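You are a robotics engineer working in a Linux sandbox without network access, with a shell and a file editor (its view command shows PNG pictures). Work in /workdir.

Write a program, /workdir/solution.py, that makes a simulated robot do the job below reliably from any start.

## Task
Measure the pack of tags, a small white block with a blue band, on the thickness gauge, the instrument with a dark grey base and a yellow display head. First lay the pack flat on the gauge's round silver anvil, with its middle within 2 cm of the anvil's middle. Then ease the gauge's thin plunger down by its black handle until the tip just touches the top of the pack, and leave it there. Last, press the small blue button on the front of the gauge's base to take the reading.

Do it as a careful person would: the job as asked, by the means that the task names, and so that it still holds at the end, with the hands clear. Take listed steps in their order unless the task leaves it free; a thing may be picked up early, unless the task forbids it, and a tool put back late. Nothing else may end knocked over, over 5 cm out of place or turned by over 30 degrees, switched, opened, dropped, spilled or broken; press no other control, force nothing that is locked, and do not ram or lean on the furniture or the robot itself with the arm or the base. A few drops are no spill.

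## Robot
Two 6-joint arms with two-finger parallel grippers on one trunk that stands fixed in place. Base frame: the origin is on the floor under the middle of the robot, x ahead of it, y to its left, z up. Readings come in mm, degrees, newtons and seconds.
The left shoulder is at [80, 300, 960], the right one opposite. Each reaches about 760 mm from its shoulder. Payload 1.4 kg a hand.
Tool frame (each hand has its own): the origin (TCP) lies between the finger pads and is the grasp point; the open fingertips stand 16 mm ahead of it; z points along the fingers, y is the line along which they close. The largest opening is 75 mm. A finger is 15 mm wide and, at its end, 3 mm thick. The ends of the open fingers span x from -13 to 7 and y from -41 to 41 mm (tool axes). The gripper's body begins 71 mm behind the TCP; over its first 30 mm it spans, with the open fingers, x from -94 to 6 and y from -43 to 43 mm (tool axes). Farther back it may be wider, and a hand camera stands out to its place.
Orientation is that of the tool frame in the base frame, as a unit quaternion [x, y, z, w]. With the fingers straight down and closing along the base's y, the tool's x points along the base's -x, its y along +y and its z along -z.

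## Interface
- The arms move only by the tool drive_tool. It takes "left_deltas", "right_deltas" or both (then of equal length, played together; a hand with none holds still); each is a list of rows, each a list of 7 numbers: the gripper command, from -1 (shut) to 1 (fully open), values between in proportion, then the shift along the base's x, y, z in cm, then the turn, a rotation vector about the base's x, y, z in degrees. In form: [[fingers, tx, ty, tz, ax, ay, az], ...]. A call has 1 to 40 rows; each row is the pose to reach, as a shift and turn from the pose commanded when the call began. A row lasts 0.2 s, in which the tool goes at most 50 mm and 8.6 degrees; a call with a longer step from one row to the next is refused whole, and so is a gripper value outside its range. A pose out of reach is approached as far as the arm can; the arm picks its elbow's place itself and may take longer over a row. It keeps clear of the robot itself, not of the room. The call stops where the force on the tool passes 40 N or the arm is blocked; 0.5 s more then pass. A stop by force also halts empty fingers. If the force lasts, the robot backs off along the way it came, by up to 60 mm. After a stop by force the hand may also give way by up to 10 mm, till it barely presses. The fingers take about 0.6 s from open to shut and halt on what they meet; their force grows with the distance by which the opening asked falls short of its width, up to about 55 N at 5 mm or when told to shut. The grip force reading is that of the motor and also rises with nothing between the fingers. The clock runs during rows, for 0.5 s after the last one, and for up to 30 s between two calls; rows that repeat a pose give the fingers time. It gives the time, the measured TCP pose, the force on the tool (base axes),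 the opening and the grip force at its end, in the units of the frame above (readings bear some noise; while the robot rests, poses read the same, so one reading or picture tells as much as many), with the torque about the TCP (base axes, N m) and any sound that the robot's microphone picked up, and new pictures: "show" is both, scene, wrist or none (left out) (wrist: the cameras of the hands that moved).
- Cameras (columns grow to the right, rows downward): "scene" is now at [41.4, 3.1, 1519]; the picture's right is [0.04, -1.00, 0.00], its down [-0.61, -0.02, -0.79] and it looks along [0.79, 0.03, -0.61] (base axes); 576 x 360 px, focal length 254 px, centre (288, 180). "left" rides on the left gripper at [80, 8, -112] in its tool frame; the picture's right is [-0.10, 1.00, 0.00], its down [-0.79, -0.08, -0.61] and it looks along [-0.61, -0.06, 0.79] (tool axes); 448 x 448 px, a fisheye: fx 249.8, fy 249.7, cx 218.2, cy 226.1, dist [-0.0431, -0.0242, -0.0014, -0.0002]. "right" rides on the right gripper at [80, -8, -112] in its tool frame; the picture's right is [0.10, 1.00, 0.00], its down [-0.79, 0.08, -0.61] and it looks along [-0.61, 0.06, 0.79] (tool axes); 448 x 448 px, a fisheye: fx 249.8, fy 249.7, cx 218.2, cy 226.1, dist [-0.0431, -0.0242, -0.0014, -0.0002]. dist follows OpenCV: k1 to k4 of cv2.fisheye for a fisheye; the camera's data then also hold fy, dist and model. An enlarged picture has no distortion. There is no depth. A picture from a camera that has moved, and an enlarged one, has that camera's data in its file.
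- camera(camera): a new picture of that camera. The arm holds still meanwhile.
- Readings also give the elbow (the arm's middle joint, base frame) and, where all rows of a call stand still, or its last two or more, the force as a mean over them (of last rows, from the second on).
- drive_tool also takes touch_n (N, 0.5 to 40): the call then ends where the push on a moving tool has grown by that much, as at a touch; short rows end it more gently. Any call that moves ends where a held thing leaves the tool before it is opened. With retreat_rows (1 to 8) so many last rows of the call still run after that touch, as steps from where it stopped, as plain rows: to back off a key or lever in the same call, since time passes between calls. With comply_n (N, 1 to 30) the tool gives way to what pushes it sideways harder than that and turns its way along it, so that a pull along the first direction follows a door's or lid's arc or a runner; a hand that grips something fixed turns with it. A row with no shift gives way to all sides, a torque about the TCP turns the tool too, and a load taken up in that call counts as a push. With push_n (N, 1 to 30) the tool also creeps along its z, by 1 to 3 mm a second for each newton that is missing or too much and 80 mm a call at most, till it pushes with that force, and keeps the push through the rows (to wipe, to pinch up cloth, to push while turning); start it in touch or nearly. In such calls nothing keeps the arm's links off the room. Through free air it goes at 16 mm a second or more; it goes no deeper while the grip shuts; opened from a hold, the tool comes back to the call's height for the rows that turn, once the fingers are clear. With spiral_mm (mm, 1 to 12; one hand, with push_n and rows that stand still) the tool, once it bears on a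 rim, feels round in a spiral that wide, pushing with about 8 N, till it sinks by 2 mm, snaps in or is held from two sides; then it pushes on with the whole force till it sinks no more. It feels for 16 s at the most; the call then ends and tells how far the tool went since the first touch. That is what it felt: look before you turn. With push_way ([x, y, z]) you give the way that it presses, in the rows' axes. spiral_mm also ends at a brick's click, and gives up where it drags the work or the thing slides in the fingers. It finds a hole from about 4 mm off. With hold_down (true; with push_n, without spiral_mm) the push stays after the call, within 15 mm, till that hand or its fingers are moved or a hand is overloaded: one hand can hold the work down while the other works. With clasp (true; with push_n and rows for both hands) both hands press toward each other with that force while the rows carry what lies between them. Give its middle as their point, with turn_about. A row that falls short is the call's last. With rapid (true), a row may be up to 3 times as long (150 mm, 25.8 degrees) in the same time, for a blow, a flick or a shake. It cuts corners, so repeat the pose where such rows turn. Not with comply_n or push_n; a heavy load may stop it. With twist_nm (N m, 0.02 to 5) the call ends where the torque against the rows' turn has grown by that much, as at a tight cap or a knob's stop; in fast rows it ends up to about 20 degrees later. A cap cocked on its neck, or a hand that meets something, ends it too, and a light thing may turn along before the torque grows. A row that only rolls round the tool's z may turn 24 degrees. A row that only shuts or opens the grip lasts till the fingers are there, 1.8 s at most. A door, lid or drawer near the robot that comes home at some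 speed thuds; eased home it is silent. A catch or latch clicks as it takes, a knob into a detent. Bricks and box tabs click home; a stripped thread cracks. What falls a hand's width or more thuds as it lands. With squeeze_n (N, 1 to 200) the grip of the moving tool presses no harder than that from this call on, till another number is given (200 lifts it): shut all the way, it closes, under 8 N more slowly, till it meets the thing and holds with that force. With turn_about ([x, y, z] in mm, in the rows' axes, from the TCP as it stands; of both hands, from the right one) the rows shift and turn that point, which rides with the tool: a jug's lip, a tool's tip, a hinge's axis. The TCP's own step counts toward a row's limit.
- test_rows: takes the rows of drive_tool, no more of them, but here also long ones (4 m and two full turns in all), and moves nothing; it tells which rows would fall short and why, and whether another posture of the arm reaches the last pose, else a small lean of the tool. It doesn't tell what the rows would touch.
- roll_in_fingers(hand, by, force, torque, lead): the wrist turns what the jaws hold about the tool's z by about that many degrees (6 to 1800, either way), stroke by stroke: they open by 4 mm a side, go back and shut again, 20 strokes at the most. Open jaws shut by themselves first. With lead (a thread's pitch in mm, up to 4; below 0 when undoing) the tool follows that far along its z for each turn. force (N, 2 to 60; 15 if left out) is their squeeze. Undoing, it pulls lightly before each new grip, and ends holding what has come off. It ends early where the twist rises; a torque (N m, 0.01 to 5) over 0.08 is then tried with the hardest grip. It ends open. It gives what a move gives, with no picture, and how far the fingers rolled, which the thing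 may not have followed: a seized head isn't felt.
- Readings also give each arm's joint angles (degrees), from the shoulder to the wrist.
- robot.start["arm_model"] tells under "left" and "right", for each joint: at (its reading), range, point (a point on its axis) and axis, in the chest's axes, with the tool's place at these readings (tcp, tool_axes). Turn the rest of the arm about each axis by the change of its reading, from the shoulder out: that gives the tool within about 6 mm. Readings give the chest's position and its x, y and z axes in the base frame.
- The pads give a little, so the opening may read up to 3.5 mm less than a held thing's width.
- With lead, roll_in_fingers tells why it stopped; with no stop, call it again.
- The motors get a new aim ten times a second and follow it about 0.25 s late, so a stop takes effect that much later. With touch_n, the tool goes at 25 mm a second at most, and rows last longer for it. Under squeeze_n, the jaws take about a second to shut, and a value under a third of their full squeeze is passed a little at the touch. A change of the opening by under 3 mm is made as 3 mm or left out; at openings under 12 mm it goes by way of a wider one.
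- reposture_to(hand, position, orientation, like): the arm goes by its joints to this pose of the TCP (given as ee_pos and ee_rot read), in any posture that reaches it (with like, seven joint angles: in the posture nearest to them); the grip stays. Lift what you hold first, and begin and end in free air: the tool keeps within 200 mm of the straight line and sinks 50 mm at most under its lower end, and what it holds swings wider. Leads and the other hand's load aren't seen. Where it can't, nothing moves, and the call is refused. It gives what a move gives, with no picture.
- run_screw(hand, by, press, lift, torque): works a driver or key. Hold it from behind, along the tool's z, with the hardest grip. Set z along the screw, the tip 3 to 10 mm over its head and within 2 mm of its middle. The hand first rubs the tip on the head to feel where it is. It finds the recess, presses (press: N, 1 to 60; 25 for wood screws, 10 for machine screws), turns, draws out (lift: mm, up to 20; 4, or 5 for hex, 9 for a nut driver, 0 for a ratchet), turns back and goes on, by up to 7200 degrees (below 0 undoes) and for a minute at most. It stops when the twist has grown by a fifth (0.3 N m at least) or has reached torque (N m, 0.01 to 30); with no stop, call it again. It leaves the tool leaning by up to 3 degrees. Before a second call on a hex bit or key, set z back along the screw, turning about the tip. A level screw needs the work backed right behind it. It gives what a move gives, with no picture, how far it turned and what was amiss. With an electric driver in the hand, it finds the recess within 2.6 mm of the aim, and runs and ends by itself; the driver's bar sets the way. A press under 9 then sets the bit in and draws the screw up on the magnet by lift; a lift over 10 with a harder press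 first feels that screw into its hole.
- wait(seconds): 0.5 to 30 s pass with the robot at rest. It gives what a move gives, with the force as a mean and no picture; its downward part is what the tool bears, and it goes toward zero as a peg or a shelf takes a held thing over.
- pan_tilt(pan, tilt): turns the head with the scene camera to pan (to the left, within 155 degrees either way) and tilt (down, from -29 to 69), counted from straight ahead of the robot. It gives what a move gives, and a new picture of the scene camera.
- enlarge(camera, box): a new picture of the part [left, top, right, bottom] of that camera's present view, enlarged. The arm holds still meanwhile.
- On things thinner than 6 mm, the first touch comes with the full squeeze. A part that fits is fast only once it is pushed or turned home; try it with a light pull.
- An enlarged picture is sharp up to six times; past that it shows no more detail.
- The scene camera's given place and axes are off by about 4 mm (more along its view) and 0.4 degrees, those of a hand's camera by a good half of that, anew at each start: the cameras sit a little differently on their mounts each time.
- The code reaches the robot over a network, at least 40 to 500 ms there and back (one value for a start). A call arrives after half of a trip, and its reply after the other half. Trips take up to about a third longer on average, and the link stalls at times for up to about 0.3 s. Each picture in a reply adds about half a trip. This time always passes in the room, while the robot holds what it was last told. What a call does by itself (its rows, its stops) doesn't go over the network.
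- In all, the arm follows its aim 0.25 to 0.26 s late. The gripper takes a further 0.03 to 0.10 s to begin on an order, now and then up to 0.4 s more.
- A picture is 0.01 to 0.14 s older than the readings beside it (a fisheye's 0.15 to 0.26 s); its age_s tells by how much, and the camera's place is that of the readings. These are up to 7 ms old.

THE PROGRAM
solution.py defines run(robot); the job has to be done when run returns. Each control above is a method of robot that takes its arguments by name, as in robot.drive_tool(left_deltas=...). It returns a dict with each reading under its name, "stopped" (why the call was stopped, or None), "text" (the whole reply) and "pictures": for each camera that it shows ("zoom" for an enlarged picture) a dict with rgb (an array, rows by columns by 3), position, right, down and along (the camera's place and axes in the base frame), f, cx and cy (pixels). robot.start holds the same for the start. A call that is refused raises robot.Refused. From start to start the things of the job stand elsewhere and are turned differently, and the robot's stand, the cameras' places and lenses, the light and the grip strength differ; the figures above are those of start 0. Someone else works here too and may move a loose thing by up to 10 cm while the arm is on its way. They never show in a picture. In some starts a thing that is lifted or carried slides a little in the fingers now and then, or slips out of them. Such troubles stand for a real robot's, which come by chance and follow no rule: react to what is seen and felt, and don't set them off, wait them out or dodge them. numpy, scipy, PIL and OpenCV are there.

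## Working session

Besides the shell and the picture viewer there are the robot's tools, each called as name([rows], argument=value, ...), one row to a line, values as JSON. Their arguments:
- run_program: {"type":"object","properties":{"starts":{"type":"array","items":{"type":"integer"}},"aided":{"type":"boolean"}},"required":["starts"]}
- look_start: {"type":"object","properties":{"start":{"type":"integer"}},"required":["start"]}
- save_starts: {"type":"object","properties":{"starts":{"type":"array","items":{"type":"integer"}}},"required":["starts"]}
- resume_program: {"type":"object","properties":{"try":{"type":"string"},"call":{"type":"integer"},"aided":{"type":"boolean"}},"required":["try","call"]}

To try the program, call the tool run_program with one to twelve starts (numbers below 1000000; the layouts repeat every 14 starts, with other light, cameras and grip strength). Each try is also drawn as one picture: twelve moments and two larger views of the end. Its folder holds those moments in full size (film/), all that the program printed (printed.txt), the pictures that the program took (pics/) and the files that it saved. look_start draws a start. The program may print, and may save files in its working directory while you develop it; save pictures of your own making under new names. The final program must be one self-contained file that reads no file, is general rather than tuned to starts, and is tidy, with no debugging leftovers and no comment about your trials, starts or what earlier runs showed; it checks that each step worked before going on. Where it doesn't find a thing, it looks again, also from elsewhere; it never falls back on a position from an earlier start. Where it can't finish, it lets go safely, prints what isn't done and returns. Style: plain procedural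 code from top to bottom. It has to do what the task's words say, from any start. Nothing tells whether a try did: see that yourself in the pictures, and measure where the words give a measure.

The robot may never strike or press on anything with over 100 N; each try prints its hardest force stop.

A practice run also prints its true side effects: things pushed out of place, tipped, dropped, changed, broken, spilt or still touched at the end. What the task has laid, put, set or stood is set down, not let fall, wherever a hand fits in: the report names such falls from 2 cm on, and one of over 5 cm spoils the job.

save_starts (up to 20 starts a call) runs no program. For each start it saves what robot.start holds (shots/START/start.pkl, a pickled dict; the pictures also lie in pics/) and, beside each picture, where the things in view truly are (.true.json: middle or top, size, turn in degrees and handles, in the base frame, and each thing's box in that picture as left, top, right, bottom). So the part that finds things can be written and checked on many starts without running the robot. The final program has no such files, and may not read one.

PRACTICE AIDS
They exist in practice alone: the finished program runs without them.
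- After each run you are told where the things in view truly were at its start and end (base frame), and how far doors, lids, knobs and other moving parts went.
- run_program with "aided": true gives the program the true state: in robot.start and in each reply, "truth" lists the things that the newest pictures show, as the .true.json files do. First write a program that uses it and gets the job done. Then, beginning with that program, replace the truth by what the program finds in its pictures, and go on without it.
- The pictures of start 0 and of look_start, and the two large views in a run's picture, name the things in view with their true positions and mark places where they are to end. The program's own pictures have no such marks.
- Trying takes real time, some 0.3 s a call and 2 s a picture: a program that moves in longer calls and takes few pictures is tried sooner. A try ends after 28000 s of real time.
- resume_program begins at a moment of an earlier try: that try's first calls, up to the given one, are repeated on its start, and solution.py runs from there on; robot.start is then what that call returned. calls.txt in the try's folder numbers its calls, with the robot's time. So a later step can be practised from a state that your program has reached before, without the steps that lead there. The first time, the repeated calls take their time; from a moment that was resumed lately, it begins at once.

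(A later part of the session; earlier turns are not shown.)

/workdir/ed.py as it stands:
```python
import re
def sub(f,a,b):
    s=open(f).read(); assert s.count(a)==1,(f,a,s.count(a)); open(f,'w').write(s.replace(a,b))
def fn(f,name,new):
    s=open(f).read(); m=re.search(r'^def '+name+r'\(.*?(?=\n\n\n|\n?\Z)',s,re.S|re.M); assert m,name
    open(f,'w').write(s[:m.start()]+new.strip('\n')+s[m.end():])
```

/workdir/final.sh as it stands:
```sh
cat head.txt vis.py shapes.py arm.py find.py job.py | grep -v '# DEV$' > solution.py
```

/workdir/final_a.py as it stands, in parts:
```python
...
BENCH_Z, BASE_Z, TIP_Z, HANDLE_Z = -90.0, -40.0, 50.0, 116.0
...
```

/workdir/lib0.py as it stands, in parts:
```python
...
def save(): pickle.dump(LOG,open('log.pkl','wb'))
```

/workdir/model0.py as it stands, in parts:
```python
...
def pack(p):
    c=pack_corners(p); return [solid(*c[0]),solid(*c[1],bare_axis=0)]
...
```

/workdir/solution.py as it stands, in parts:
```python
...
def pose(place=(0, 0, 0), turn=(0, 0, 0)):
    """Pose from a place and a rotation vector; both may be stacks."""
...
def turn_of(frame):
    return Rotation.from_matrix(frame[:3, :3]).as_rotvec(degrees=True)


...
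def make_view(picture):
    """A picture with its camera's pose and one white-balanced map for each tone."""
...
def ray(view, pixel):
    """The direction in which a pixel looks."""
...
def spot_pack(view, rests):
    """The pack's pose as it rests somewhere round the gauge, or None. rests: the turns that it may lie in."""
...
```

View /workdir/m.png

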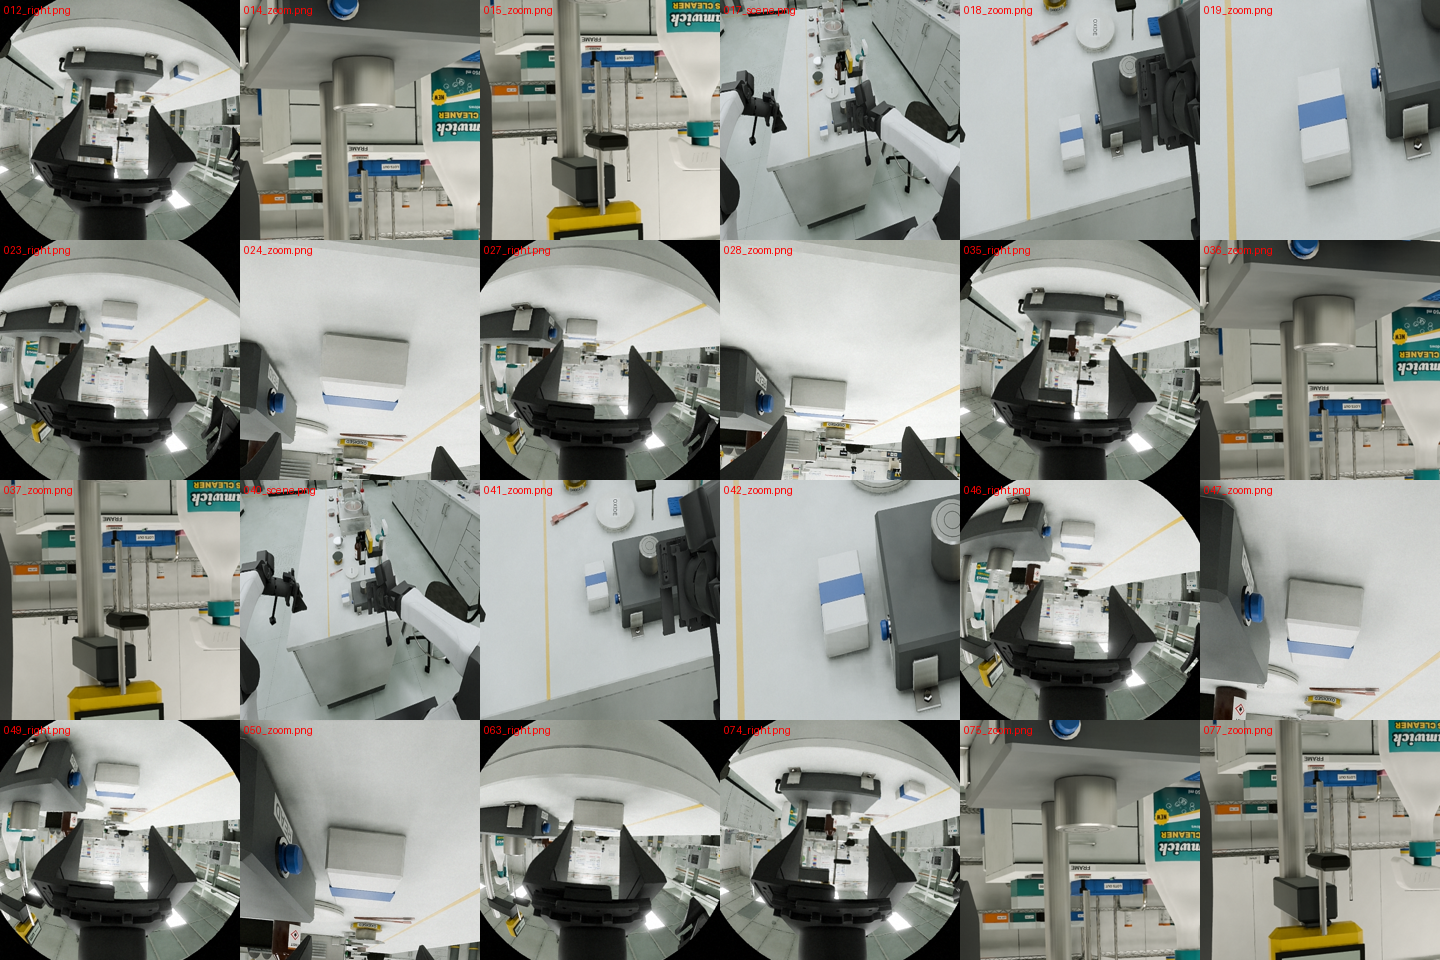

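View /workdir/a.png

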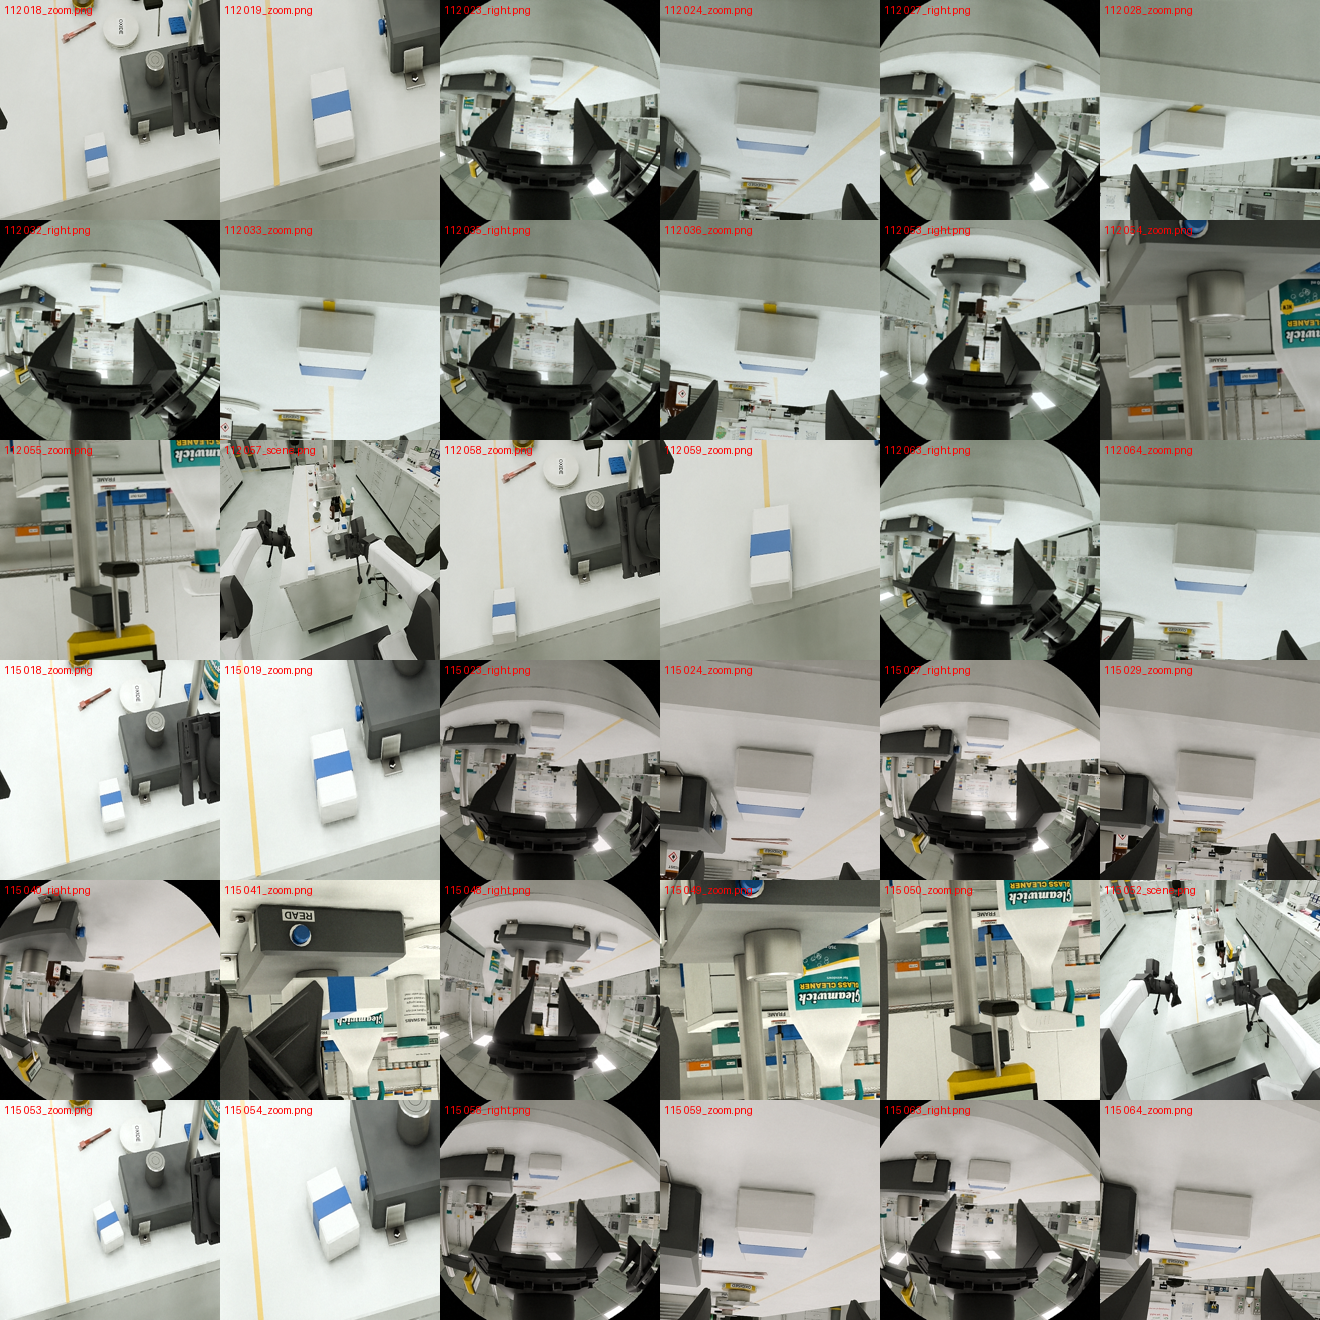

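```bash
cd /workdir && python3 - <<'EOF'
import json, numpy as np
from PIL import Image
import solution as S
np.set_printoptions(precision=1, suppress=True)
def load(p):
    d=json.load(open(p+'.json')); d['rgb']=np.array(Image.open(p+'.png').convert('RGB')); return d
G=S.pose((670,-225,950))
for n in ('018_zoom','058_zoom'):
    d=load('runs/026_start112/pics/'+n)
    if n=='018_zoom': print({k:v for k,v in d.items() if k!='rgb'})
    v=S.make_view(d); v['camera']=np.linalg.inv(G)@v['camera']
    p=S.spot_pack(v,S.FLAT); print(n,p[:3,3],S.turn_of(p))
    h,w=d['rgb'].shape[:2]
    for px in ((0.45,0.88),(0.7,0.81)):
        r=S.ray(v,np.array([px[0]*w,px[1]*h])); e=v['camera'][:3,3]; print('  edge?',e+r*(-90-e[2])/r[2])
EOF
grep -n "" runs/026_start112/calls.txt | sed -n 30,50p
```

```text
{'position': [34.3, -17.2, 1508.2], 'right': [-0.2095, -0.9778, 0.0], 'down': [-0.6917, 0.1482, -0.7068], 'along': [0.6911, -0.1481, -0.7074], 'f': 832.1, 'cx': 336.5, 'cy': 173.1, 'age_s': 0.048}
018_zoom [-118.3  180.4  -74.6] [ 0.1 -0.1 -0.1]
  edge? [-174.4  182.7  -90. ]
  edge? [-174.5   42.8  -90. ]
058_zoom [-132.9  262.   -74.9] [ -0.2  -0.5 175.7]
  edge? [-174.4  182.7  -90. ]
  edge? [-174.5   42.8  -90. ]
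30:30 31.6 s drive_tool
31:31 31.6 s camera
32:32 32.5 s enlarge
33:33 34.0 s drive_tool
34:34 35.0 s drive_tool
35:35 36.0 s drive_tool
36:36 36.9 s drive_tool
37:37 38.3 s drive_tool
38:38 39.5 s drive_tool
39:39 42.0 s drive_tool
40:40 45.3 s drive_tool
41:41 47.5 s drive_tool
42:42 50.0 s drive_tool
43:43 52.4 s drive_tool
44:44 54.6 s drive_tool
45:45 54.6 s camera
46:46 55.1 s enlarge
47:47 55.4 s enlarge
48:48 56.5 s drive_tool
49:49 56.5 s camera
50:50 56.6 s enlarge
```

View /workdir/runs/026_start112/pics/058_zoom.png

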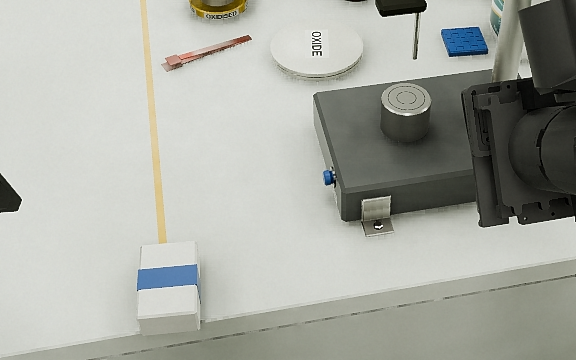

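```bash
cd /workdir && python3 - <<'EOF'
from ed import *
fn('job.py','carry_way','''
def carry_way(pack):
    """Poses that lead a pack from where it lies to the front of the anvil, low over what is under it.
    It is drawn back a little as it rises, unless that would bring it near the bench's edge."""
    if pack[2, 3] < BASE_Z:
        back = np.clip(pack[0, 3] + 95, 0, 25)
        return [pose((0, 0, -2 - pack[2, 3])) @ pack @ pose((-back, 0, 0)), pose((-25, 130, 14))]
    return [pose((0, 0, 24 - pack[2, 3])) @ pack]
''')
EOF
sh final.sh && python3 lint.py && python3 -c "import solution" && cp solution.py final_b.py && diff final_a.py final_b.py
```

```text
unused top: ['run']
1036 lines
837c837,838
<     """Poses that lead a pack from where it lies to the front of the anvil, low over what is under it."""
---
>     """Poses that lead a pack from where it lies to the front of the anvil, low over what is under it.
>     It is drawn back a little as it rises, unless that would bring it near the bench's edge."""
839c840,841
<         return [pose((0, 0, -2 - pack[2, 3])) @ pack @ pose((-25, 0, 0)), pose((-25, 130, 14))]
---
>         back = np.clip(pack[0, 3] + 95, 0, 25)
>         return [pose((0, 0, -2 - pack[2, 3])) @ pack @ pose((-back, 0, 0)), pose((-25, 130, 14))]
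```

run_program(starts=[120,121,122,123,124,125,126,127,128,129,130,131])

```text
start 120: the program ran to its end; ended at 148 s after 105 calls; force stops 0; side effects: none; picture: runs/027_start120/film.png
truly, at the start (base frame, mm): blank tag pack middle [548.0, -17.0, 875.0], turned -180.0 degrees; thickness gauge anvil top [620.0, -225.0, 950.0], turned 90.0 degrees; thickness gauge plunger middle [620.0, -216.0, 1066.0], slid to 0.1 (shut 0.0, open 50.0); thickness gauge read button middle [580.0, -133.0, 891.0], slid to -0.0 (shut 0.0, open 3.0); tool unit top drawer middle [700.0, 89.0, 728.0], slid to 0.0 (shut 0.0, open 408.0); chip tray middle [808.0, -360.0, 864.0], turned 175.0 degrees; spray bottle middle [809.0, -430.0, 995.0], turned 180.0 degrees; wafer carrier middle [828.0, -170.0, 867.0], turned 170.0 degrees
truly, at the end (base frame, mm): blank tag pack middle [613.0, -226.0, 965.0], turned 179.0 degrees; thickness gauge anvil top [620.0, -225.0, 950.0], turned 90.0 degrees; thickness gauge plunger middle [620.0, -216.0, 1046.0], slid to 20.0 (shut 0.0, open 50.0); thickness gauge read button middle [580.0, -133.0, 891.0], slid to -0.0 (shut 0.0, open 3.0); tool unit top drawer middle [700.0, 89.0, 728.0], slid to 0.0 (shut 0.0, open 408.0); wafer tweezers middle [858.0, -34.0, 864.0], turned 110.0 degrees; spray bottle middle [809.0, -430.0, 995.0], turned 180.0 degrees; chip tray middle [808.0, -360.0, 864.0], turned 175.0 degrees
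truly, parts that move: thickness gauge plunger slides from 0 (shut) to 50 (open) mm: 0.1 at the start, 0.1 to 20 on the way, 20 at the end; thickness gauge read button slides from 0 (shut) to 3 (open) mm: -0 at the start, -0 to 2.1 on the way, -0 at the end; tool unit top drawer slides from 0 (shut) to 408 (open) mm: 0 at the start, 0 to 0 on the way, 0 at the end; tool unit third drawer slides from 0 (shut) to 408 (open) mm: 0 at the start, 0 to 0 on the way, 0 at the end; second spray bottle trigger turns from 0 (shut) to 20 (open) degrees: -0 at the start, -0 to -0 on the way, -0 at the end
The reading is taken.

start 121: the program ran to its end; ended at 141 s after 109 calls; force stops 0; side effects: none; picture: runs/027_start121/film.png
truly, at the start (base frame, mm): blank tag pack middle [535.0, -55.0, 875.0], turned -180.0 degrees; thickness gauge anvil top [620.0, -225.0, 950.0], turned 90.0 degrees; thickness gauge plunger middle [620.0, -216.0, 1066.0], slid to 0.1 (shut 0.0, open 50.0); thickness gauge read button middle [580.0, -133.0, 891.0], slid to -0.0 (shut 0.0, open 3.0); chip tray middle [770.0, -407.0, 864.0], turned 175.0 degrees; tool unit top drawer middle [700.0, 89.0, 728.0], slid to 0.0 (shut 0.0, open 408.0); wafer carrier middle [790.0, -217.0, 867.0], turned 170.0 degrees; spray bottle middle [771.0, -477.0, 995.0], turned 180.0 degrees
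truly, at the end (base frame, mm): blank tag pack middle [612.0, -227.0, 965.0], turned 180.0 degrees; thickness gauge anvil top [620.0, -225.0, 950.0], turned 90.0 degrees; thickness gauge plunger middle [620.0, -216.0, 1046.0], slid to 20.0 (shut 0.0, open 50.0); thickness gauge read button middle [580.0, -133.0, 891.0], slid to -0.0 (shut 0.0, open 3.0); tool unit top drawer middle [700.0, 89.0, 728.0], slid to 0.0 (shut 0.0, open 408.0); wafer tweezers middle [820.0, -81.0, 864.0], turned 110.0 degrees; wafer carrier middle [790.0, -217.0, 867.0], turned 170.0 degrees; chip tray middle [770.0, -407.0, 864.0], turned 175.0 degrees; spray bottle middle [771.0, -477.0, 995.0], turned 180.0 degrees
truly, parts that move: thickness gauge plunger slides from 0 (shut) to 50 (open) mm: 0.1 at the start, 0.1 to 20 on the way, 20 at the end; thickness gauge read button slides from 0 (shut) to 3 (open) mm: -0 at the start, -0 to 2.3 on the way, -0 at the end; tool unit top drawer slides from 0 (shut) to 408 (open) mm: 0 at the start, 0 to 0 on the way, 0 at the end; tool unit third drawer slides from 0 (shut) to 408 (open) mm: 0 at the start, 0 to 0 on the way, 0 at the end; second spray bottle trigger turns from 0 (shut) to 20 (open) degrees: -0 at the start, -0 to -0 on the way, -0 at the end
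The reading is taken.

start 122: the program ran to its end; ended at 141 s after 105 calls; force stops 0; side effects: none; picture: runs/027_start122/film.png
truly, at the start (base frame, mm): blank tag pack middle [569.0, -73.0, 875.0], turned -180.0 degrees; thickness gauge anvil top [620.0, -225.0, 950.0], turned 90.0 degrees; thickness gauge plunger middle [620.0, -216.0, 1066.0], slid to 0.1 (shut 0.0, open 50.0); thickness gauge read button middle [580.0, -133.0, 891.0], slid to -0.0 (shut 0.0, open 3.0); wafer carrier middle [790.0, -224.0, 867.0], turned 170.0 degrees; tool unit top drawer middle [700.0, 89.0, 728.0], slid to 0.0 (shut 0.0, open 408.0); spray bottle middle [771.0, -484.0, 995.0], turned 180.0 degrees
truly, at the end (base frame, mm): blank tag pack middle [615.0, -228.0, 965.0], turned 179.0 degrees; thickness gauge anvil top [620.0, -225.0, 950.0], turned 90.0 degrees; thickness gauge plunger middle [620.0, -216.0, 1046.0], slid to 20.0 (shut 0.0, open 50.0); thickness gauge read button middle [580.0, -133.0, 891.0], slid to -0.0 (shut 0.0, open 3.0); tool unit top drawer middle [700.0, 89.0, 728.0], slid to 0.0 (shut 0.0, open 408.0); wafer carrier middle [790.0, -224.0, 867.0], turned 170.0 degrees; chip tray middle [770.0, -414.0, 864.0], turned 175.0 degrees; spray bottle middle [771.0, -484.0, 995.0], turned 180.0 degrees; wafer tweezers middle [820.0, -88.0, 864.0], turned 110.0 degrees
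truly, parts that move: thickness gauge plunger slides from 0 (shut) to 50 (open) mm: 0.1 at the start, 0 to 20 on the way, 20 at the end; thickness gauge read button slides from 0 (shut) to 3 (open) mm: -0 at the start, -0 to 2.7 on the way, -0 at the end; tool unit top drawer slides from 0 (shut) to 408 (open) mm: 0 at the start, 0 to 0 on the way, 0 at the end; tool unit third drawer slides from 0 (shut) to 408 (open) mm: 0 at the start, 0 to 0 on the way, 0 at the end; second spray bottle trigger turns from 0 (shut) to 20 (open) degrees: -0 at the start, -0 to -0 on the way, -0 at the end
The reading is taken.

start 123: the program ran to its end; ended at 193 s after 105 calls; force stops 0; side effects: none; picture: runs/027_start123/film.png
truly, at the start (base frame, mm): blank tag pack middle [542.0, -67.0, 875.0], turned -180.0 degrees; thickness gauge anvil top [620.0, -225.0, 950.0], turned 90.0 degrees; thickness gauge plunger middle [620.0, -216.0, 1066.0], slid to 0.1 (shut 0.0, open 50.0); thickness gauge read button middle [580.0, -133.0, 891.0], slid to -0.0 (shut 0.0, open 3.0); tool unit top drawer middle [700.0, 89.0, 728.0], slid to 0.0 (shut 0.0, open 408.0); chip tray middle [808.0, -360.0, 864.0], turned 175.0 degrees; spray bottle middle [808.0, -430.0, 995.0], turned 180.0 degrees
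truly, at the end (base frame, mm): blank tag pack middle [614.0, -228.0, 965.0], turned 179.0 degrees; thickness gauge anvil top [620.0, -225.0, 950.0], turned 90.0 degrees; thickness gauge plunger middle [620.0, -216.0, 1046.0], slid to 20.0 (shut 0.0, open 50.0); thickness gauge read button middle [580.0, -133.0, 891.0], slid to -0.0 (shut 0.0, open 3.0); tool unit top drawer middle [700.0, 89.0, 728.0], slid to 0.0 (shut 0.0, open 408.0); spray bottle middle [808.0, -430.0, 995.0], turned 180.0 degrees; chip tray middle [808.0, -360.0, 864.0], turned 175.0 degrees; wafer tweezers middle [858.0, -34.0, 864.0], turned 110.0 degrees
truly, parts that move: thickness gauge plunger slides from 0 (shut) to 50 (open) mm: 0.1 at the start, 0 to 20 on the way, 20 at the end; thickness gauge read button slides from 0 (shut) to 3 (open) mm: -0 at the start, -0 to 2.4 on the way, -0 at the end; tool unit top drawer slides from 0 (shut) to 408 (open) mm: 0 at the start, 0 to 0 on the way, 0 at the end; tool unit third drawer slides from 0 (shut) to 408 (open) mm: 0 at the start, 0 to 0 on the way, 0 at the end; second spray bottle trigger turns from 0 (shut) to 20 (open) degrees: -0 at the start, -0 to -0 on the way, -0 at the end
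The reading is taken.

start 124: the program ran to its end; ended at 142 s after 112 calls; force stops 0; side effects: none; picture: runs/027_start124/film.png
truly, at the start (base frame, mm): blank tag pack middle [584.0, -10.0, 875.0], turned -180.0 degrees; thickness gauge anvil top [620.0, -175.0, 950.0], turned 90.0 degrees; thickness gauge plunger middle [620.0, -166.0, 1066.0], slid to 0.1 (shut 0.0, open 50.0); thickness gauge read button middle [580.0, -83.0, 891.0], slid to -0.0 (shut 0.0, open 3.0); tool unit top drawer middle [700.0, 139.0, 728.0], slid to 0.0 (shut 0.0, open 408.0); chip tray middle [809.0, -310.0, 864.0], turned 175.0 degrees; spray bottle middle [810.0, -380.0, 995.0], turned 180.0 degrees
truly, at the end (base frame, mm): blank tag pack middle [613.0, -176.0, 965.0], turned 180.0 degrees; thickness gauge anvil top [620.0, -175.0, 950.0], turned 90.0 degrees; thickness gauge plunger middle [620.0, -166.0, 1046.0], slid to 20.0 (shut 0.0, open 50.0); thickness gauge read button middle [580.0, -83.0, 891.0], slid to -0.0 (shut 0.0, open 3.0); tool unit top drawer middle [700.0, 139.0, 728.0], slid to 0.0 (shut 0.0, open 408.0); spray bottle middle [810.0, -380.0, 995.0], turned 180.0 degrees; chip tray middle [809.0, -310.0, 864.0], turned 175.0 degrees; wafer tweezers middle [859.0, 16.0, 864.0], turned 110.0 degrees
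truly, parts that move: thickness gauge plunger slides from 0 (shut) to 50 (open) mm: 0.1 at the start, 0.1 to 20 on the way, 20 at the end; thickness gauge read button slides from 0 (shut) to 3 (open) mm: -0 at the start, -0 to 2.7 on the way, -0 at the end; tool unit top drawer slides from 0 (shut) to 408 (open) mm: 0 at the start, 0 to 0 on the way, 0 at the end; tool unit third drawer slides from 0 (shut) to 408 (open) mm: 0 at the start, 0 to 0 on the way, 0 at the end; second spray bottle trigger turns from 0 (shut) to 20 (open) degrees: -0 at the start, -0 to -0 on the way, -0 at the end
The reading is taken.

start 125: the program ran to its end; ended at 140 s after 109 calls; force stops 0; side effects: none; picture: runs/027_start125/film.png
truly, at the start (base frame, mm): blank tag pack middle [564.0, -55.0, 875.0], turned -180.0 degrees; thickness gauge anvil top [620.0, -275.0, 950.0], turned 90.0 degrees; thickness gauge plunger middle [620.0, -266.0, 1066.0], slid to 0.1 (shut 0.0, open 50.0); thickness gauge read button middle [580.0, -183.0, 891.0], slid to -0.0 (shut 0.0, open 3.0); chip tray middle [770.0, -376.0, 864.0], turned 175.0 degrees; spray bottle middle [771.0, -446.0, 995.0], turned 180.0 degrees; wafer carrier middle [790.0, -186.0, 867.0], turned 170.0 degrees; tool unit top drawer middle [700.0, 39.0, 728.0], slid to 0.0 (shut 0.0, open 408.0)
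truly, at the end (base frame, mm): blank tag pack middle [613.0, -275.0, 965.0], turned 179.0 degrees; thickness gauge anvil top [620.0, -275.0, 950.0], turned 90.0 degrees; thickness gauge plunger middle [620.0, -266.0, 1046.0], slid to 20.0 (shut 0.0, open 50.0); thickness gauge read button middle [580.0, -183.0, 891.0], slid to -0.0 (shut 0.0, open 3.0); tool unit top drawer middle [700.0, 39.0, 728.0], slid to 0.0 (shut 0.0, open 408.0); wafer tweezers middle [820.0, -50.0, 864.0], turned 110.0 degrees; spray bottle middle [771.0, -446.0, 995.0], turned 180.0 degrees; chip tray middle [770.0, -376.0, 864.0], turned 175.0 degrees; wafer carrier middle [790.0, -186.0, 867.0], turned 170.0 degrees; second spray bottle trigger middle [807.0, -446.0, 1085.0], turned to -0.0 degrees (shut 0.0, open 20.0)
truly, parts that move: thickness gauge plunger slides from 0 (shut) to 50 (open) mm: 0.1 at the start, -0 to 20 on the way, 20 at the end; thickness gauge read button slides from 0 (shut) to 3 (open) mm: -0 at the start, -0 to 2.9 on the way, -0 at the end; tool unit top drawer slides from 0 (shut) to 408 (open) mm: 0 at the start, 0 to 0 on the way, 0 at the end; second spray bottle trigger turns from 0 (shut) to 20 (open) degrees: -0 at the start, -0 to -0 on the way, -0 at the end; tool unit third drawer slides from 0 (shut) to 408 (open) mm: 0 at the start, 0 to 0 on the way, 0 at the end
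The reading is taken.

start 126: the program ran to its end; ended at 192 s after 140 calls; force stops 0; side effects: none; picture: runs/027_start126/film.png
truly, at the start (base frame, mm): blank tag pack middle [550.0, -43.0, 875.0], turned -180.0 degrees; thickness gauge anvil top [670.0, -225.0, 950.0], turned 90.0 degrees; thickness gauge plunger middle [670.0, -216.0, 1066.0], slid to 0.1 (shut 0.0, open 50.0); thickness gauge read button middle [630.0, -133.0, 891.0], slid to -0.0 (shut 0.0, open 3.0); tool unit top drawer middle [750.0, 89.0, 728.0], slid to 0.0 (shut 0.0, open 408.0)
truly, at the end (base frame, mm): blank tag pack middle [662.0, -225.0, 965.0], turned -180.0 degrees; thickness gauge anvil top [670.0, -225.0, 950.0], turned 90.0 degrees; thickness gauge plunger middle [670.0, -216.0, 1046.0], slid to 20.0 (shut 0.0, open 50.0); thickness gauge read button middle [630.0, -133.0, 891.0], slid to -0.0 (shut 0.0, open 3.0); tool unit top drawer middle [750.0, 89.0, 728.0], slid to 0.0 (shut 0.0, open 408.0); wafer tweezers middle [912.0, -34.0, 864.0], turned 110.0 degrees; spray bottle middle [863.0, -430.0, 995.0], turned 180.0 degrees; chip tray middle [862.0, -360.0, 864.0], turned 175.0 degrees
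truly, parts that move: thickness gauge plunger slides from 0 (shut) to 50 (open) mm: 0.1 at the start, 0 to 20 on the way, 20 at the end; thickness gauge read button slides from 0 (shut) to 3 (open) mm: -0 at the start, -0 to 2.4 on the way, -0 at the end; tool unit top drawer slides from 0 (shut) to 408 (open) mm: 0 at the start, 0 to 0 on the way, 0 at the end; tool unit third drawer slides from 0 (shut) to 408 (open) mm: 0 at the start, 0 to 0 on the way, 0 at the end; second spray bottle trigger turns from 0 (shut) to 20 (open) degrees: -0 at the start, -0 to -0 on the way, -0 at the end
Setback: the right hand was stopped: stopped in row 4 (right hand): the held thing left the tool; the commanded pose is now the measured one
The reading is taken.

start 127: the program ran to its end; ended at 137 s after 109 calls; force stops 0; side effects: none; picture: runs/027_start127/film.png
truly, at the start (base frame, mm): blank tag pack middle [597.0, -28.0, 875.0], turned -180.0 degrees; thickness gauge anvil top [620.0, -175.0, 950.0], turned 90.0 degrees; thickness gauge plunger middle [620.0, -166.0, 1066.0], slid to 0.1 (shut 0.0, open 50.0); thickness gauge read button middle [580.0, -83.0, 891.0], slid to -0.0 (shut 0.0, open 3.0); chip tray middle [770.0, -280.0, 864.0], turned 175.0 degrees; tool unit top drawer middle [700.0, 139.0, 728.0], slid to 0.0 (shut 0.0, open 408.0); spray bottle middle [771.0, -350.0, 995.0], turned 180.0 degrees; wafer carrier middle [790.0, -90.0, 867.0], turned 170.0 degrees
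truly, at the end (base frame, mm): blank tag pack middle [614.0, -178.0, 965.0], turned 180.0 degrees; thickness gauge anvil top [620.0, -175.0, 950.0], turned 90.0 degrees; thickness gauge plunger middle [620.0, -166.0, 1046.0], slid to 20.0 (shut 0.0, open 50.0); thickness gauge read button middle [580.0, -83.0, 891.0], slid to -0.0 (shut 0.0, open 3.0); tool unit top drawer middle [700.0, 139.0, 728.0], slid to 0.0 (shut 0.0, open 408.0); wafer tweezers middle [820.0, 46.0, 864.0], turned 110.0 degrees; spray bottle middle [771.0, -350.0, 995.0], turned 180.0 degrees; chip tray middle [770.0, -280.0, 864.0], turned 175.0 degrees; wafer carrier middle [790.0, -90.0, 867.0], turned 170.0 degrees; second spray bottle trigger middle [807.0, -350.0, 1085.0], turned to -0.0 degrees (shut 0.0, open 20.0)
truly, parts that move: thickness gauge plunger slides from 0 (shut) to 50 (open) mm: 0.1 at the start, 0.1 to 20 on the way, 20 at the end; thickness gauge read button slides from 0 (shut) to 3 (open) mm: -0 at the start, -0 to 2.9 on the way, -0 at the end; tool unit top drawer slides from 0 (shut) to 408 (open) mm: 0 at the start, 0 to 0 on the way, 0 at the end; second spray bottle trigger turns from 0 (shut) to 20 (open) degrees: -0 at the start, -0 to -0 on the way, -0 at the end; tool unit third drawer slides from 0 (shut) to 408 (open) mm: 0 at the start, 0 to 0 on the way, 0 at the end
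The reading is taken.

start 128: the program ran to its end; ended at 177 s after 107 calls; force stops 0; side effects: none; picture: runs/027_start128/film.png
truly, at the start (base frame, mm): blank tag pack middle [610.0, -18.0, 875.0], turned -180.0 degrees; thickness gauge anvil top [670.0, -175.0, 950.0], turned 90.0 degrees; thickness gauge plunger middle [670.0, -166.0, 1066.0], slid to 0.1 (shut 0.0, open 50.0); thickness gauge read button middle [630.0, -83.0, 891.0], slid to -0.0 (shut 0.0, open 3.0); tool unit top drawer middle [750.0, 139.0, 728.0], slid to 0.0 (shut 0.0, open 408.0)
truly, at the end (base frame, mm): blank tag pack middle [662.0, -174.0, 965.0], turned 179.0 degrees; thickness gauge anvil top [670.0, -175.0, 950.0], turned 90.0 degrees; thickness gauge plunger middle [670.0, -166.0, 1046.0], slid to 20.0 (shut 0.0, open 50.0); thickness gauge read button middle [630.0, -83.0, 891.0], slid to -0.0 (shut 0.0, open 3.0); tool unit top drawer middle [750.0, 139.0, 728.0], slid to 0.0 (shut 0.0, open 408.0); wafer tweezers middle [915.0, 16.0, 864.0], turned 110.0 degrees; spray bottle middle [865.0, -380.0, 995.0], turned 180.0 degrees; chip tray middle [865.0, -310.0, 864.0], turned 175.0 degrees
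truly, parts that move: thickness gauge plunger slides from 0 (shut) to 50 (open) mm: 0.1 at the start, 0.1 to 20 on the way, 20 at the end; thickness gauge read button slides from 0 (shut) to 3 (open) mm: -0 at the start, -0 to 3 on the way, -0 at the end; tool unit top drawer slides from 0 (shut) to 408 (open) mm: 0 at the start, 0 to 0 on the way, 0 at the end; tool unit third drawer slides from 0 (shut) to 408 (open) mm: 0 at the start, 0 to 0 on the way, 0 at the end; second spray bottle trigger turns from 0 (shut) to 20 (open) degrees: -0 at the start, -0 to -0 on the way, -0 at the end
The reading is taken.

start 129: the program ran to its end; ended at 178 s after 117 calls; force stops 0; side effects: none; picture: runs/027_start129/film.png
truly, at the start (base frame, mm): blank tag pack middle [526.0, -131.0, 875.0], turned -180.0 degrees; thickness gauge anvil top [620.0, -275.0, 950.0], turned 90.0 degrees; thickness gauge plunger middle [620.0, -266.0, 1066.0], slid to 0.1 (shut 0.0, open 50.0); thickness gauge read button middle [580.0, -183.0, 891.0], slid to -0.0 (shut 0.0, open 3.0); wafer carrier middle [790.0, -277.0, 867.0], turned 170.0 degrees; chip tray middle [770.0, -467.0, 864.0], turned 175.0 degrees; tool unit top drawer middle [700.0, 39.0, 728.0], slid to 0.0 (shut 0.0, open 408.0); spray bottle middle [771.0, -537.0, 995.0], turned 180.0 degrees
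truly, at the end (base frame, mm): blank tag pack middle [612.0, -275.0, 965.0], turned -180.0 degrees; thickness gauge anvil top [620.0, -275.0, 950.0], turned 90.0 degrees; thickness gauge plunger middle [620.0, -266.0, 1046.0], slid to 20.0 (shut 0.0, open 50.0); thickness gauge read button middle [580.0, -183.0, 891.0], slid to -0.0 (shut 0.0, open 3.0); tool unit top drawer middle [700.0, 39.0, 728.0], slid to 0.0 (shut 0.0, open 408.0); wafer carrier middle [790.0, -277.0, 867.0], turned 170.0 degrees; wafer tweezers middle [820.0, -141.0, 864.0], turned 110.0 degrees; chip tray middle [770.0, -467.0, 864.0], turned 175.0 degrees; spray bottle middle [771.0, -537.0, 995.0], turned 180.0 degrees
truly, parts that move: thickness gauge plunger slides from 0 (shut) to 50 (open) mm: 0.1 at the start, -0 to 20 on the way, 20 at the end; thickness gauge read button slides from 0 (shut) to 3 (open) mm: -0 at the start, -0 to 3 on the way, -0 at the end; tool unit top drawer slides from 0 (shut) to 408 (open) mm: 0 at the start, 0 to 0 on the way, 0 at the end; tool unit third drawer slides from 0 (shut) to 408 (open) mm: 0 at the start, 0 to 0 on the way, 0 at the end; second spray bottle trigger turns from 0 (shut) to 20 (open) degrees: -0 at the start, -0 to -0 on the way, -0 at the end
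Setback: the pack is not where it was seen
The reading is taken.

start 130: the program ran to its end; ended at 144 s after 99 calls; force stops 0; side effects: none; picture: runs/027_start130/film.png
truly, at the start (base frame, mm): blank tag pack middle [490.0, -21.0, 875.0], turned 180.0 degrees; thickness gauge anvil top [620.0, -225.0, 950.0], turned 90.0 degrees; thickness gauge plunger middle [620.0, -216.0, 1066.0], slid to 0.1 (shut 0.0, open 50.0); thickness gauge read button middle [580.0, -133.0, 891.0], slid to -0.0 (shut 0.0, open 3.0); chip tray middle [770.0, -318.0, 864.0], turned 175.0 degrees; spray bottle middle [771.0, -388.0, 995.0], turned 180.0 degrees; tool unit top drawer middle [700.0, 89.0, 728.0], slid to 0.0 (shut 0.0, open 408.0); wafer carrier middle [790.0, -128.0, 867.0], turned 170.0 degrees
truly, at the end (base frame, mm): blank tag pack middle [613.0, -225.0, 965.0], turned 179.0 degrees; thickness gauge anvil top [620.0, -225.0, 950.0], turned 90.0 degrees; thickness gauge plunger middle [620.0, -216.0, 1046.0], slid to 20.0 (shut 0.0, open 50.0); thickness gauge read button middle [580.0, -133.0, 891.0], slid to -0.0 (shut 0.0, open 3.0); tool unit top drawer middle [700.0, 89.0, 728.0], slid to 0.0 (shut 0.0, open 408.0); wafer tweezers middle [820.0, 8.0, 864.0], turned 110.0 degrees; spray bottle middle [771.0, -388.0, 995.0], turned 180.0 degrees; chip tray middle [770.0, -318.0, 864.0], turned 175.0 degrees; second spray bottle trigger middle [807.0, -388.0, 1085.0], turned to -0.0 degrees (shut 0.0, open 20.0); wafer carrier middle [790.0, -128.0, 867.0], turned 170.0 degrees
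truly, parts that move: thickness gauge plunger slides from 0 (shut) to 50 (open) mm: 0.1 at the start, 0 to 20 on the way, 20 at the end; thickness gauge read button slides from 0 (shut) to 3 (open) mm: -0 at the start, -0 to 3 on the way, -0 at the end; tool unit top drawer slides from 0 (shut) to 408 (open) mm: 0 at the start, 0 to 0 on the way, 0 at the end; second spray bottle trigger turns from 0 (shut) to 20 (open) degrees: -0 at the start, -0 to -0 on the way, -0 at the end; tool unit third drawer slides from 0 (shut) to 408 (open) mm: 0 at the start, 0 to 0 on the way, 0 at the end
The reading is taken.

start 131: the program ran to its end; ended at 140 s after 106 calls; force stops 0; side effects: none; picture: runs/027_start131/film.png
truly, at the start (base frame, mm): blank tag pack middle [504.0, -35.0, 875.0], turned -180.0 degrees; thickness gauge anvil top [620.0, -225.0, 950.0], turned 90.0 degrees; thickness gauge plunger middle [620.0, -216.0, 1066.0], slid to 0.1 (shut 0.0, open 50.0); thickness gauge read button middle [580.0, -133.0, 891.0], slid to -0.0 (shut 0.0, open 3.0); tool unit top drawer middle [700.0, 89.0, 728.0], slid to 0.0 (shut 0.0, open 408.0); chip tray middle [817.0, -360.0, 864.0], turned 175.0 degrees; spray bottle middle [817.0, -430.0, 995.0], turned 180.0 degrees
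truly, at the end (base frame, mm): blank tag pack middle [613.0, -227.0, 965.0], turned 179.0 degrees; thickness gauge anvil top [620.0, -225.0, 950.0], turned 90.0 degrees; thickness gauge plunger middle [620.0, -216.0, 1046.0], slid to 20.0 (shut 0.0, open 50.0); thickness gauge read button middle [580.0, -133.0, 891.0], slid to -0.0 (shut 0.0, open 3.0); tool unit top drawer middle [700.0, 89.0, 728.0], slid to 0.0 (shut 0.0, open 408.0); wafer tweezers middle [867.0, -34.0, 864.0], turned 110.0 degrees
truly, parts that move: thickness gauge plunger slides from 0 (shut) to 50 (open) mm: 0.1 at the start, 0.1 to 20 on the way, 20 at the end; thickness gauge read button slides from 0 (shut) to 3 (open) mm: -0 at the start, -0 to 2.2 on the way, -0 at the end; tool unit top drawer slides from 0 (shut) to 408 (open) mm: 0 at the start, 0 to 0 on the way, 0 at the end; tool unit third drawer slides from 0 (shut) to 408 (open) mm: 0 at the start, 0 to 0 on the way, 0 at the end; second spray bottle trigger turns from 0 (shut) to 20 (open) degrees: -0 at the start, -0 to -0 on the way, -0 at the end
The reading is taken.
```

```bash
cd /workdir && python3 - <<'EOF'
from PIL import Image, ImageDraw
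import glob
ims=[]
for s in (126,129):
    fs=sorted(glob.glob(f'runs/027_start{s}/pics/*.png'))
    fs=[f for f in fs if not f.split('/')[-1].startswith('000')][11:11+18]
    for f in fs:
        im=Image.open(f).convert('RGB').resize((220,220)); ImageDraw.Draw(im).text((4,4),str(s)+' '+f.split('/')[-1],fill=(255,0,0)); ims.append(im)
W=Image.new('RGB',(1320,1320))
for i,im in enumerate(ims): W.paste(im,((i%6)*220,(i//6)*220))
W.save('a.png')
EOF
```

```text
(no output)
```

View /workdir/a.png

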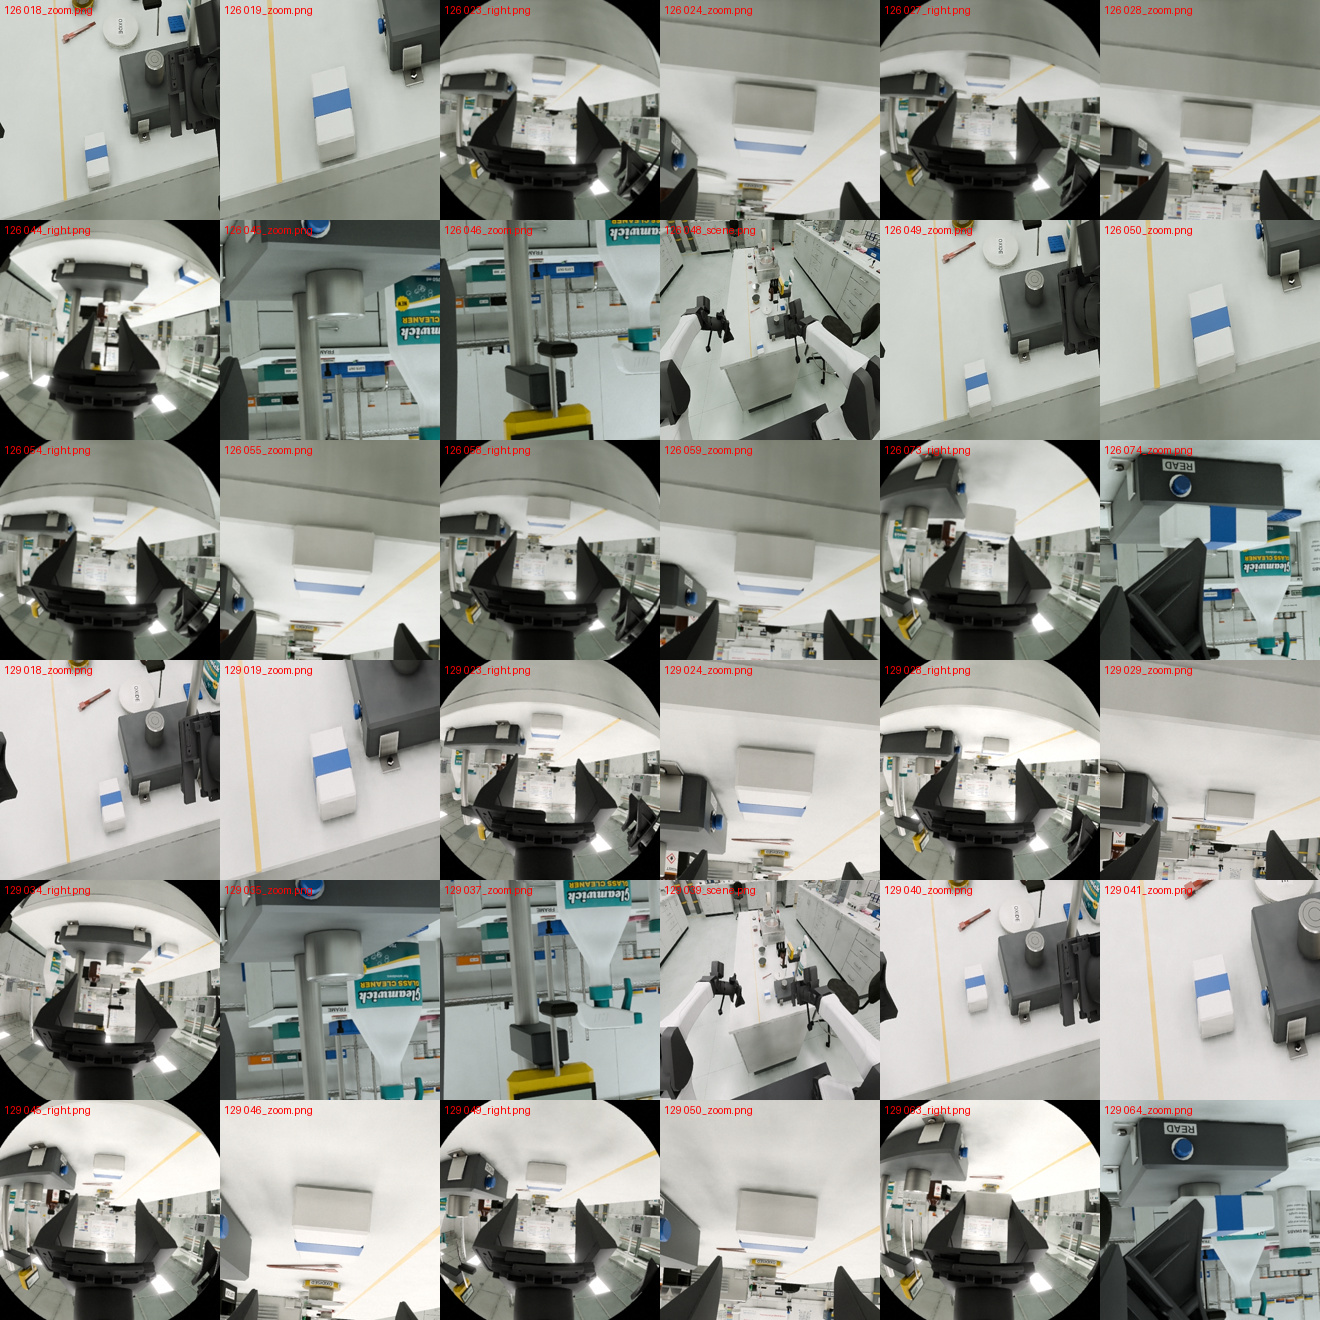

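```bash
cd /workdir && python3 - <<'EOF'
import json, numpy as np
from PIL import Image
import solution as S
np.set_printoptions(precision=1, suppress=True)
def load(p):
    d=json.load(open(p+'.json')); d['rgb']=np.array(Image.open(p+'.png').convert('RGB')); return d
for run,G,ns in (('027_start126',(670,-225,950),('018_zoom','049_zoom')),('027_start129',(620,-275,950),('018_zoom','040_zoom')),('026_start114',(670,-175,950),('018_zoom','041_zoom')),('026_start115',(620,-275,950),('018_zoom','053_zoom'))):
  for n in ns:
    v=S.make_view(load(f'runs/{run}/pics/'+n)); v['camera']=np.linalg.inv(S.pose(G))@v['camera']
    p=S.spot_pack(v,S.FLAT); print(run,n,p[:3,3],S.turn_of(p))
EOF
```

```text
027_start126 018_zoom [-125.5  189.   -75.4] [0.1 0.2 0.7]
027_start126 049_zoom [-142.   190.   -75.4] [  -0.3   -0.3 -177.4]
027_start129 018_zoom [-96.6 136.8 -75.9] [  0.4   0.3 179.9]
027_start129 040_zoom [ -7.7 161.7 -75.9] [-0.3  0.2 -1.3]
026_start114 018_zoom [-55.4 152.5 -75.1] [ 0.1 -0.   0.6]
026_start114 041_zoom [ 21.9 131.7 -75.1] [-0.  -0.   1.3]
026_start115 018_zoom [-94.  148.8 -75.4] [-0.1  0.1 -0.5]
026_start115 053_zoom [-54.4 149.3 -75.4] [ 0.1  0.1 13.1]
```

```bash
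cd /workdir && python3 - <<'EOF'
from ed import *
fn('job.py','carry_way','''
def carry_way(pack):
    """Poses that lead a pack from where it lies to the front of the anvil, low over what is under it.
    It is drawn back a little as it rises; near the bench's edge it goes ahead, if the gauge leaves room."""
    if pack[2, 3] < BASE_Z:
        ahead = np.clip(-90 - pack[0, 3], -25, 30 if pack[1, 3] > 135 else 0)
        return [pose((0, 0, -2 - pack[2, 3])) @ pack @ pose((ahead, 0, 0)), pose((-25, 130, 14))]
    return [pose((0, 0, 24 - pack[2, 3])) @ pack]
''')
EOF
sh final.sh && python3 lint.py && python3 -c "import solution" && cp solution.py final_c.py && diff final_b.py final_c.py
```

```text
unused top: ['run']
1036 lines
838c838
<     It is drawn back a little as it rises, unless that would bring it near the bench's edge."""
---
>     It is drawn back a little as it rises; near the bench's edge it goes ahead, if the gauge leaves room."""
840,841c840,841
<         back = np.clip(pack[0, 3] + 95, 0, 25)
<         return [pose((0, 0, -2 - pack[2, 3])) @ pack @ pose((-back, 0, 0)), pose((-25, 130, 14))]
---
>         ahead = np.clip(-90 - pack[0, 3], -25, 30 if pack[1, 3] > 135 else 0)
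>         return [pose((0, 0, -2 - pack[2, 3])) @ pack @ pose((ahead, 0, 0)), pose((-25, 130, 14))]
```

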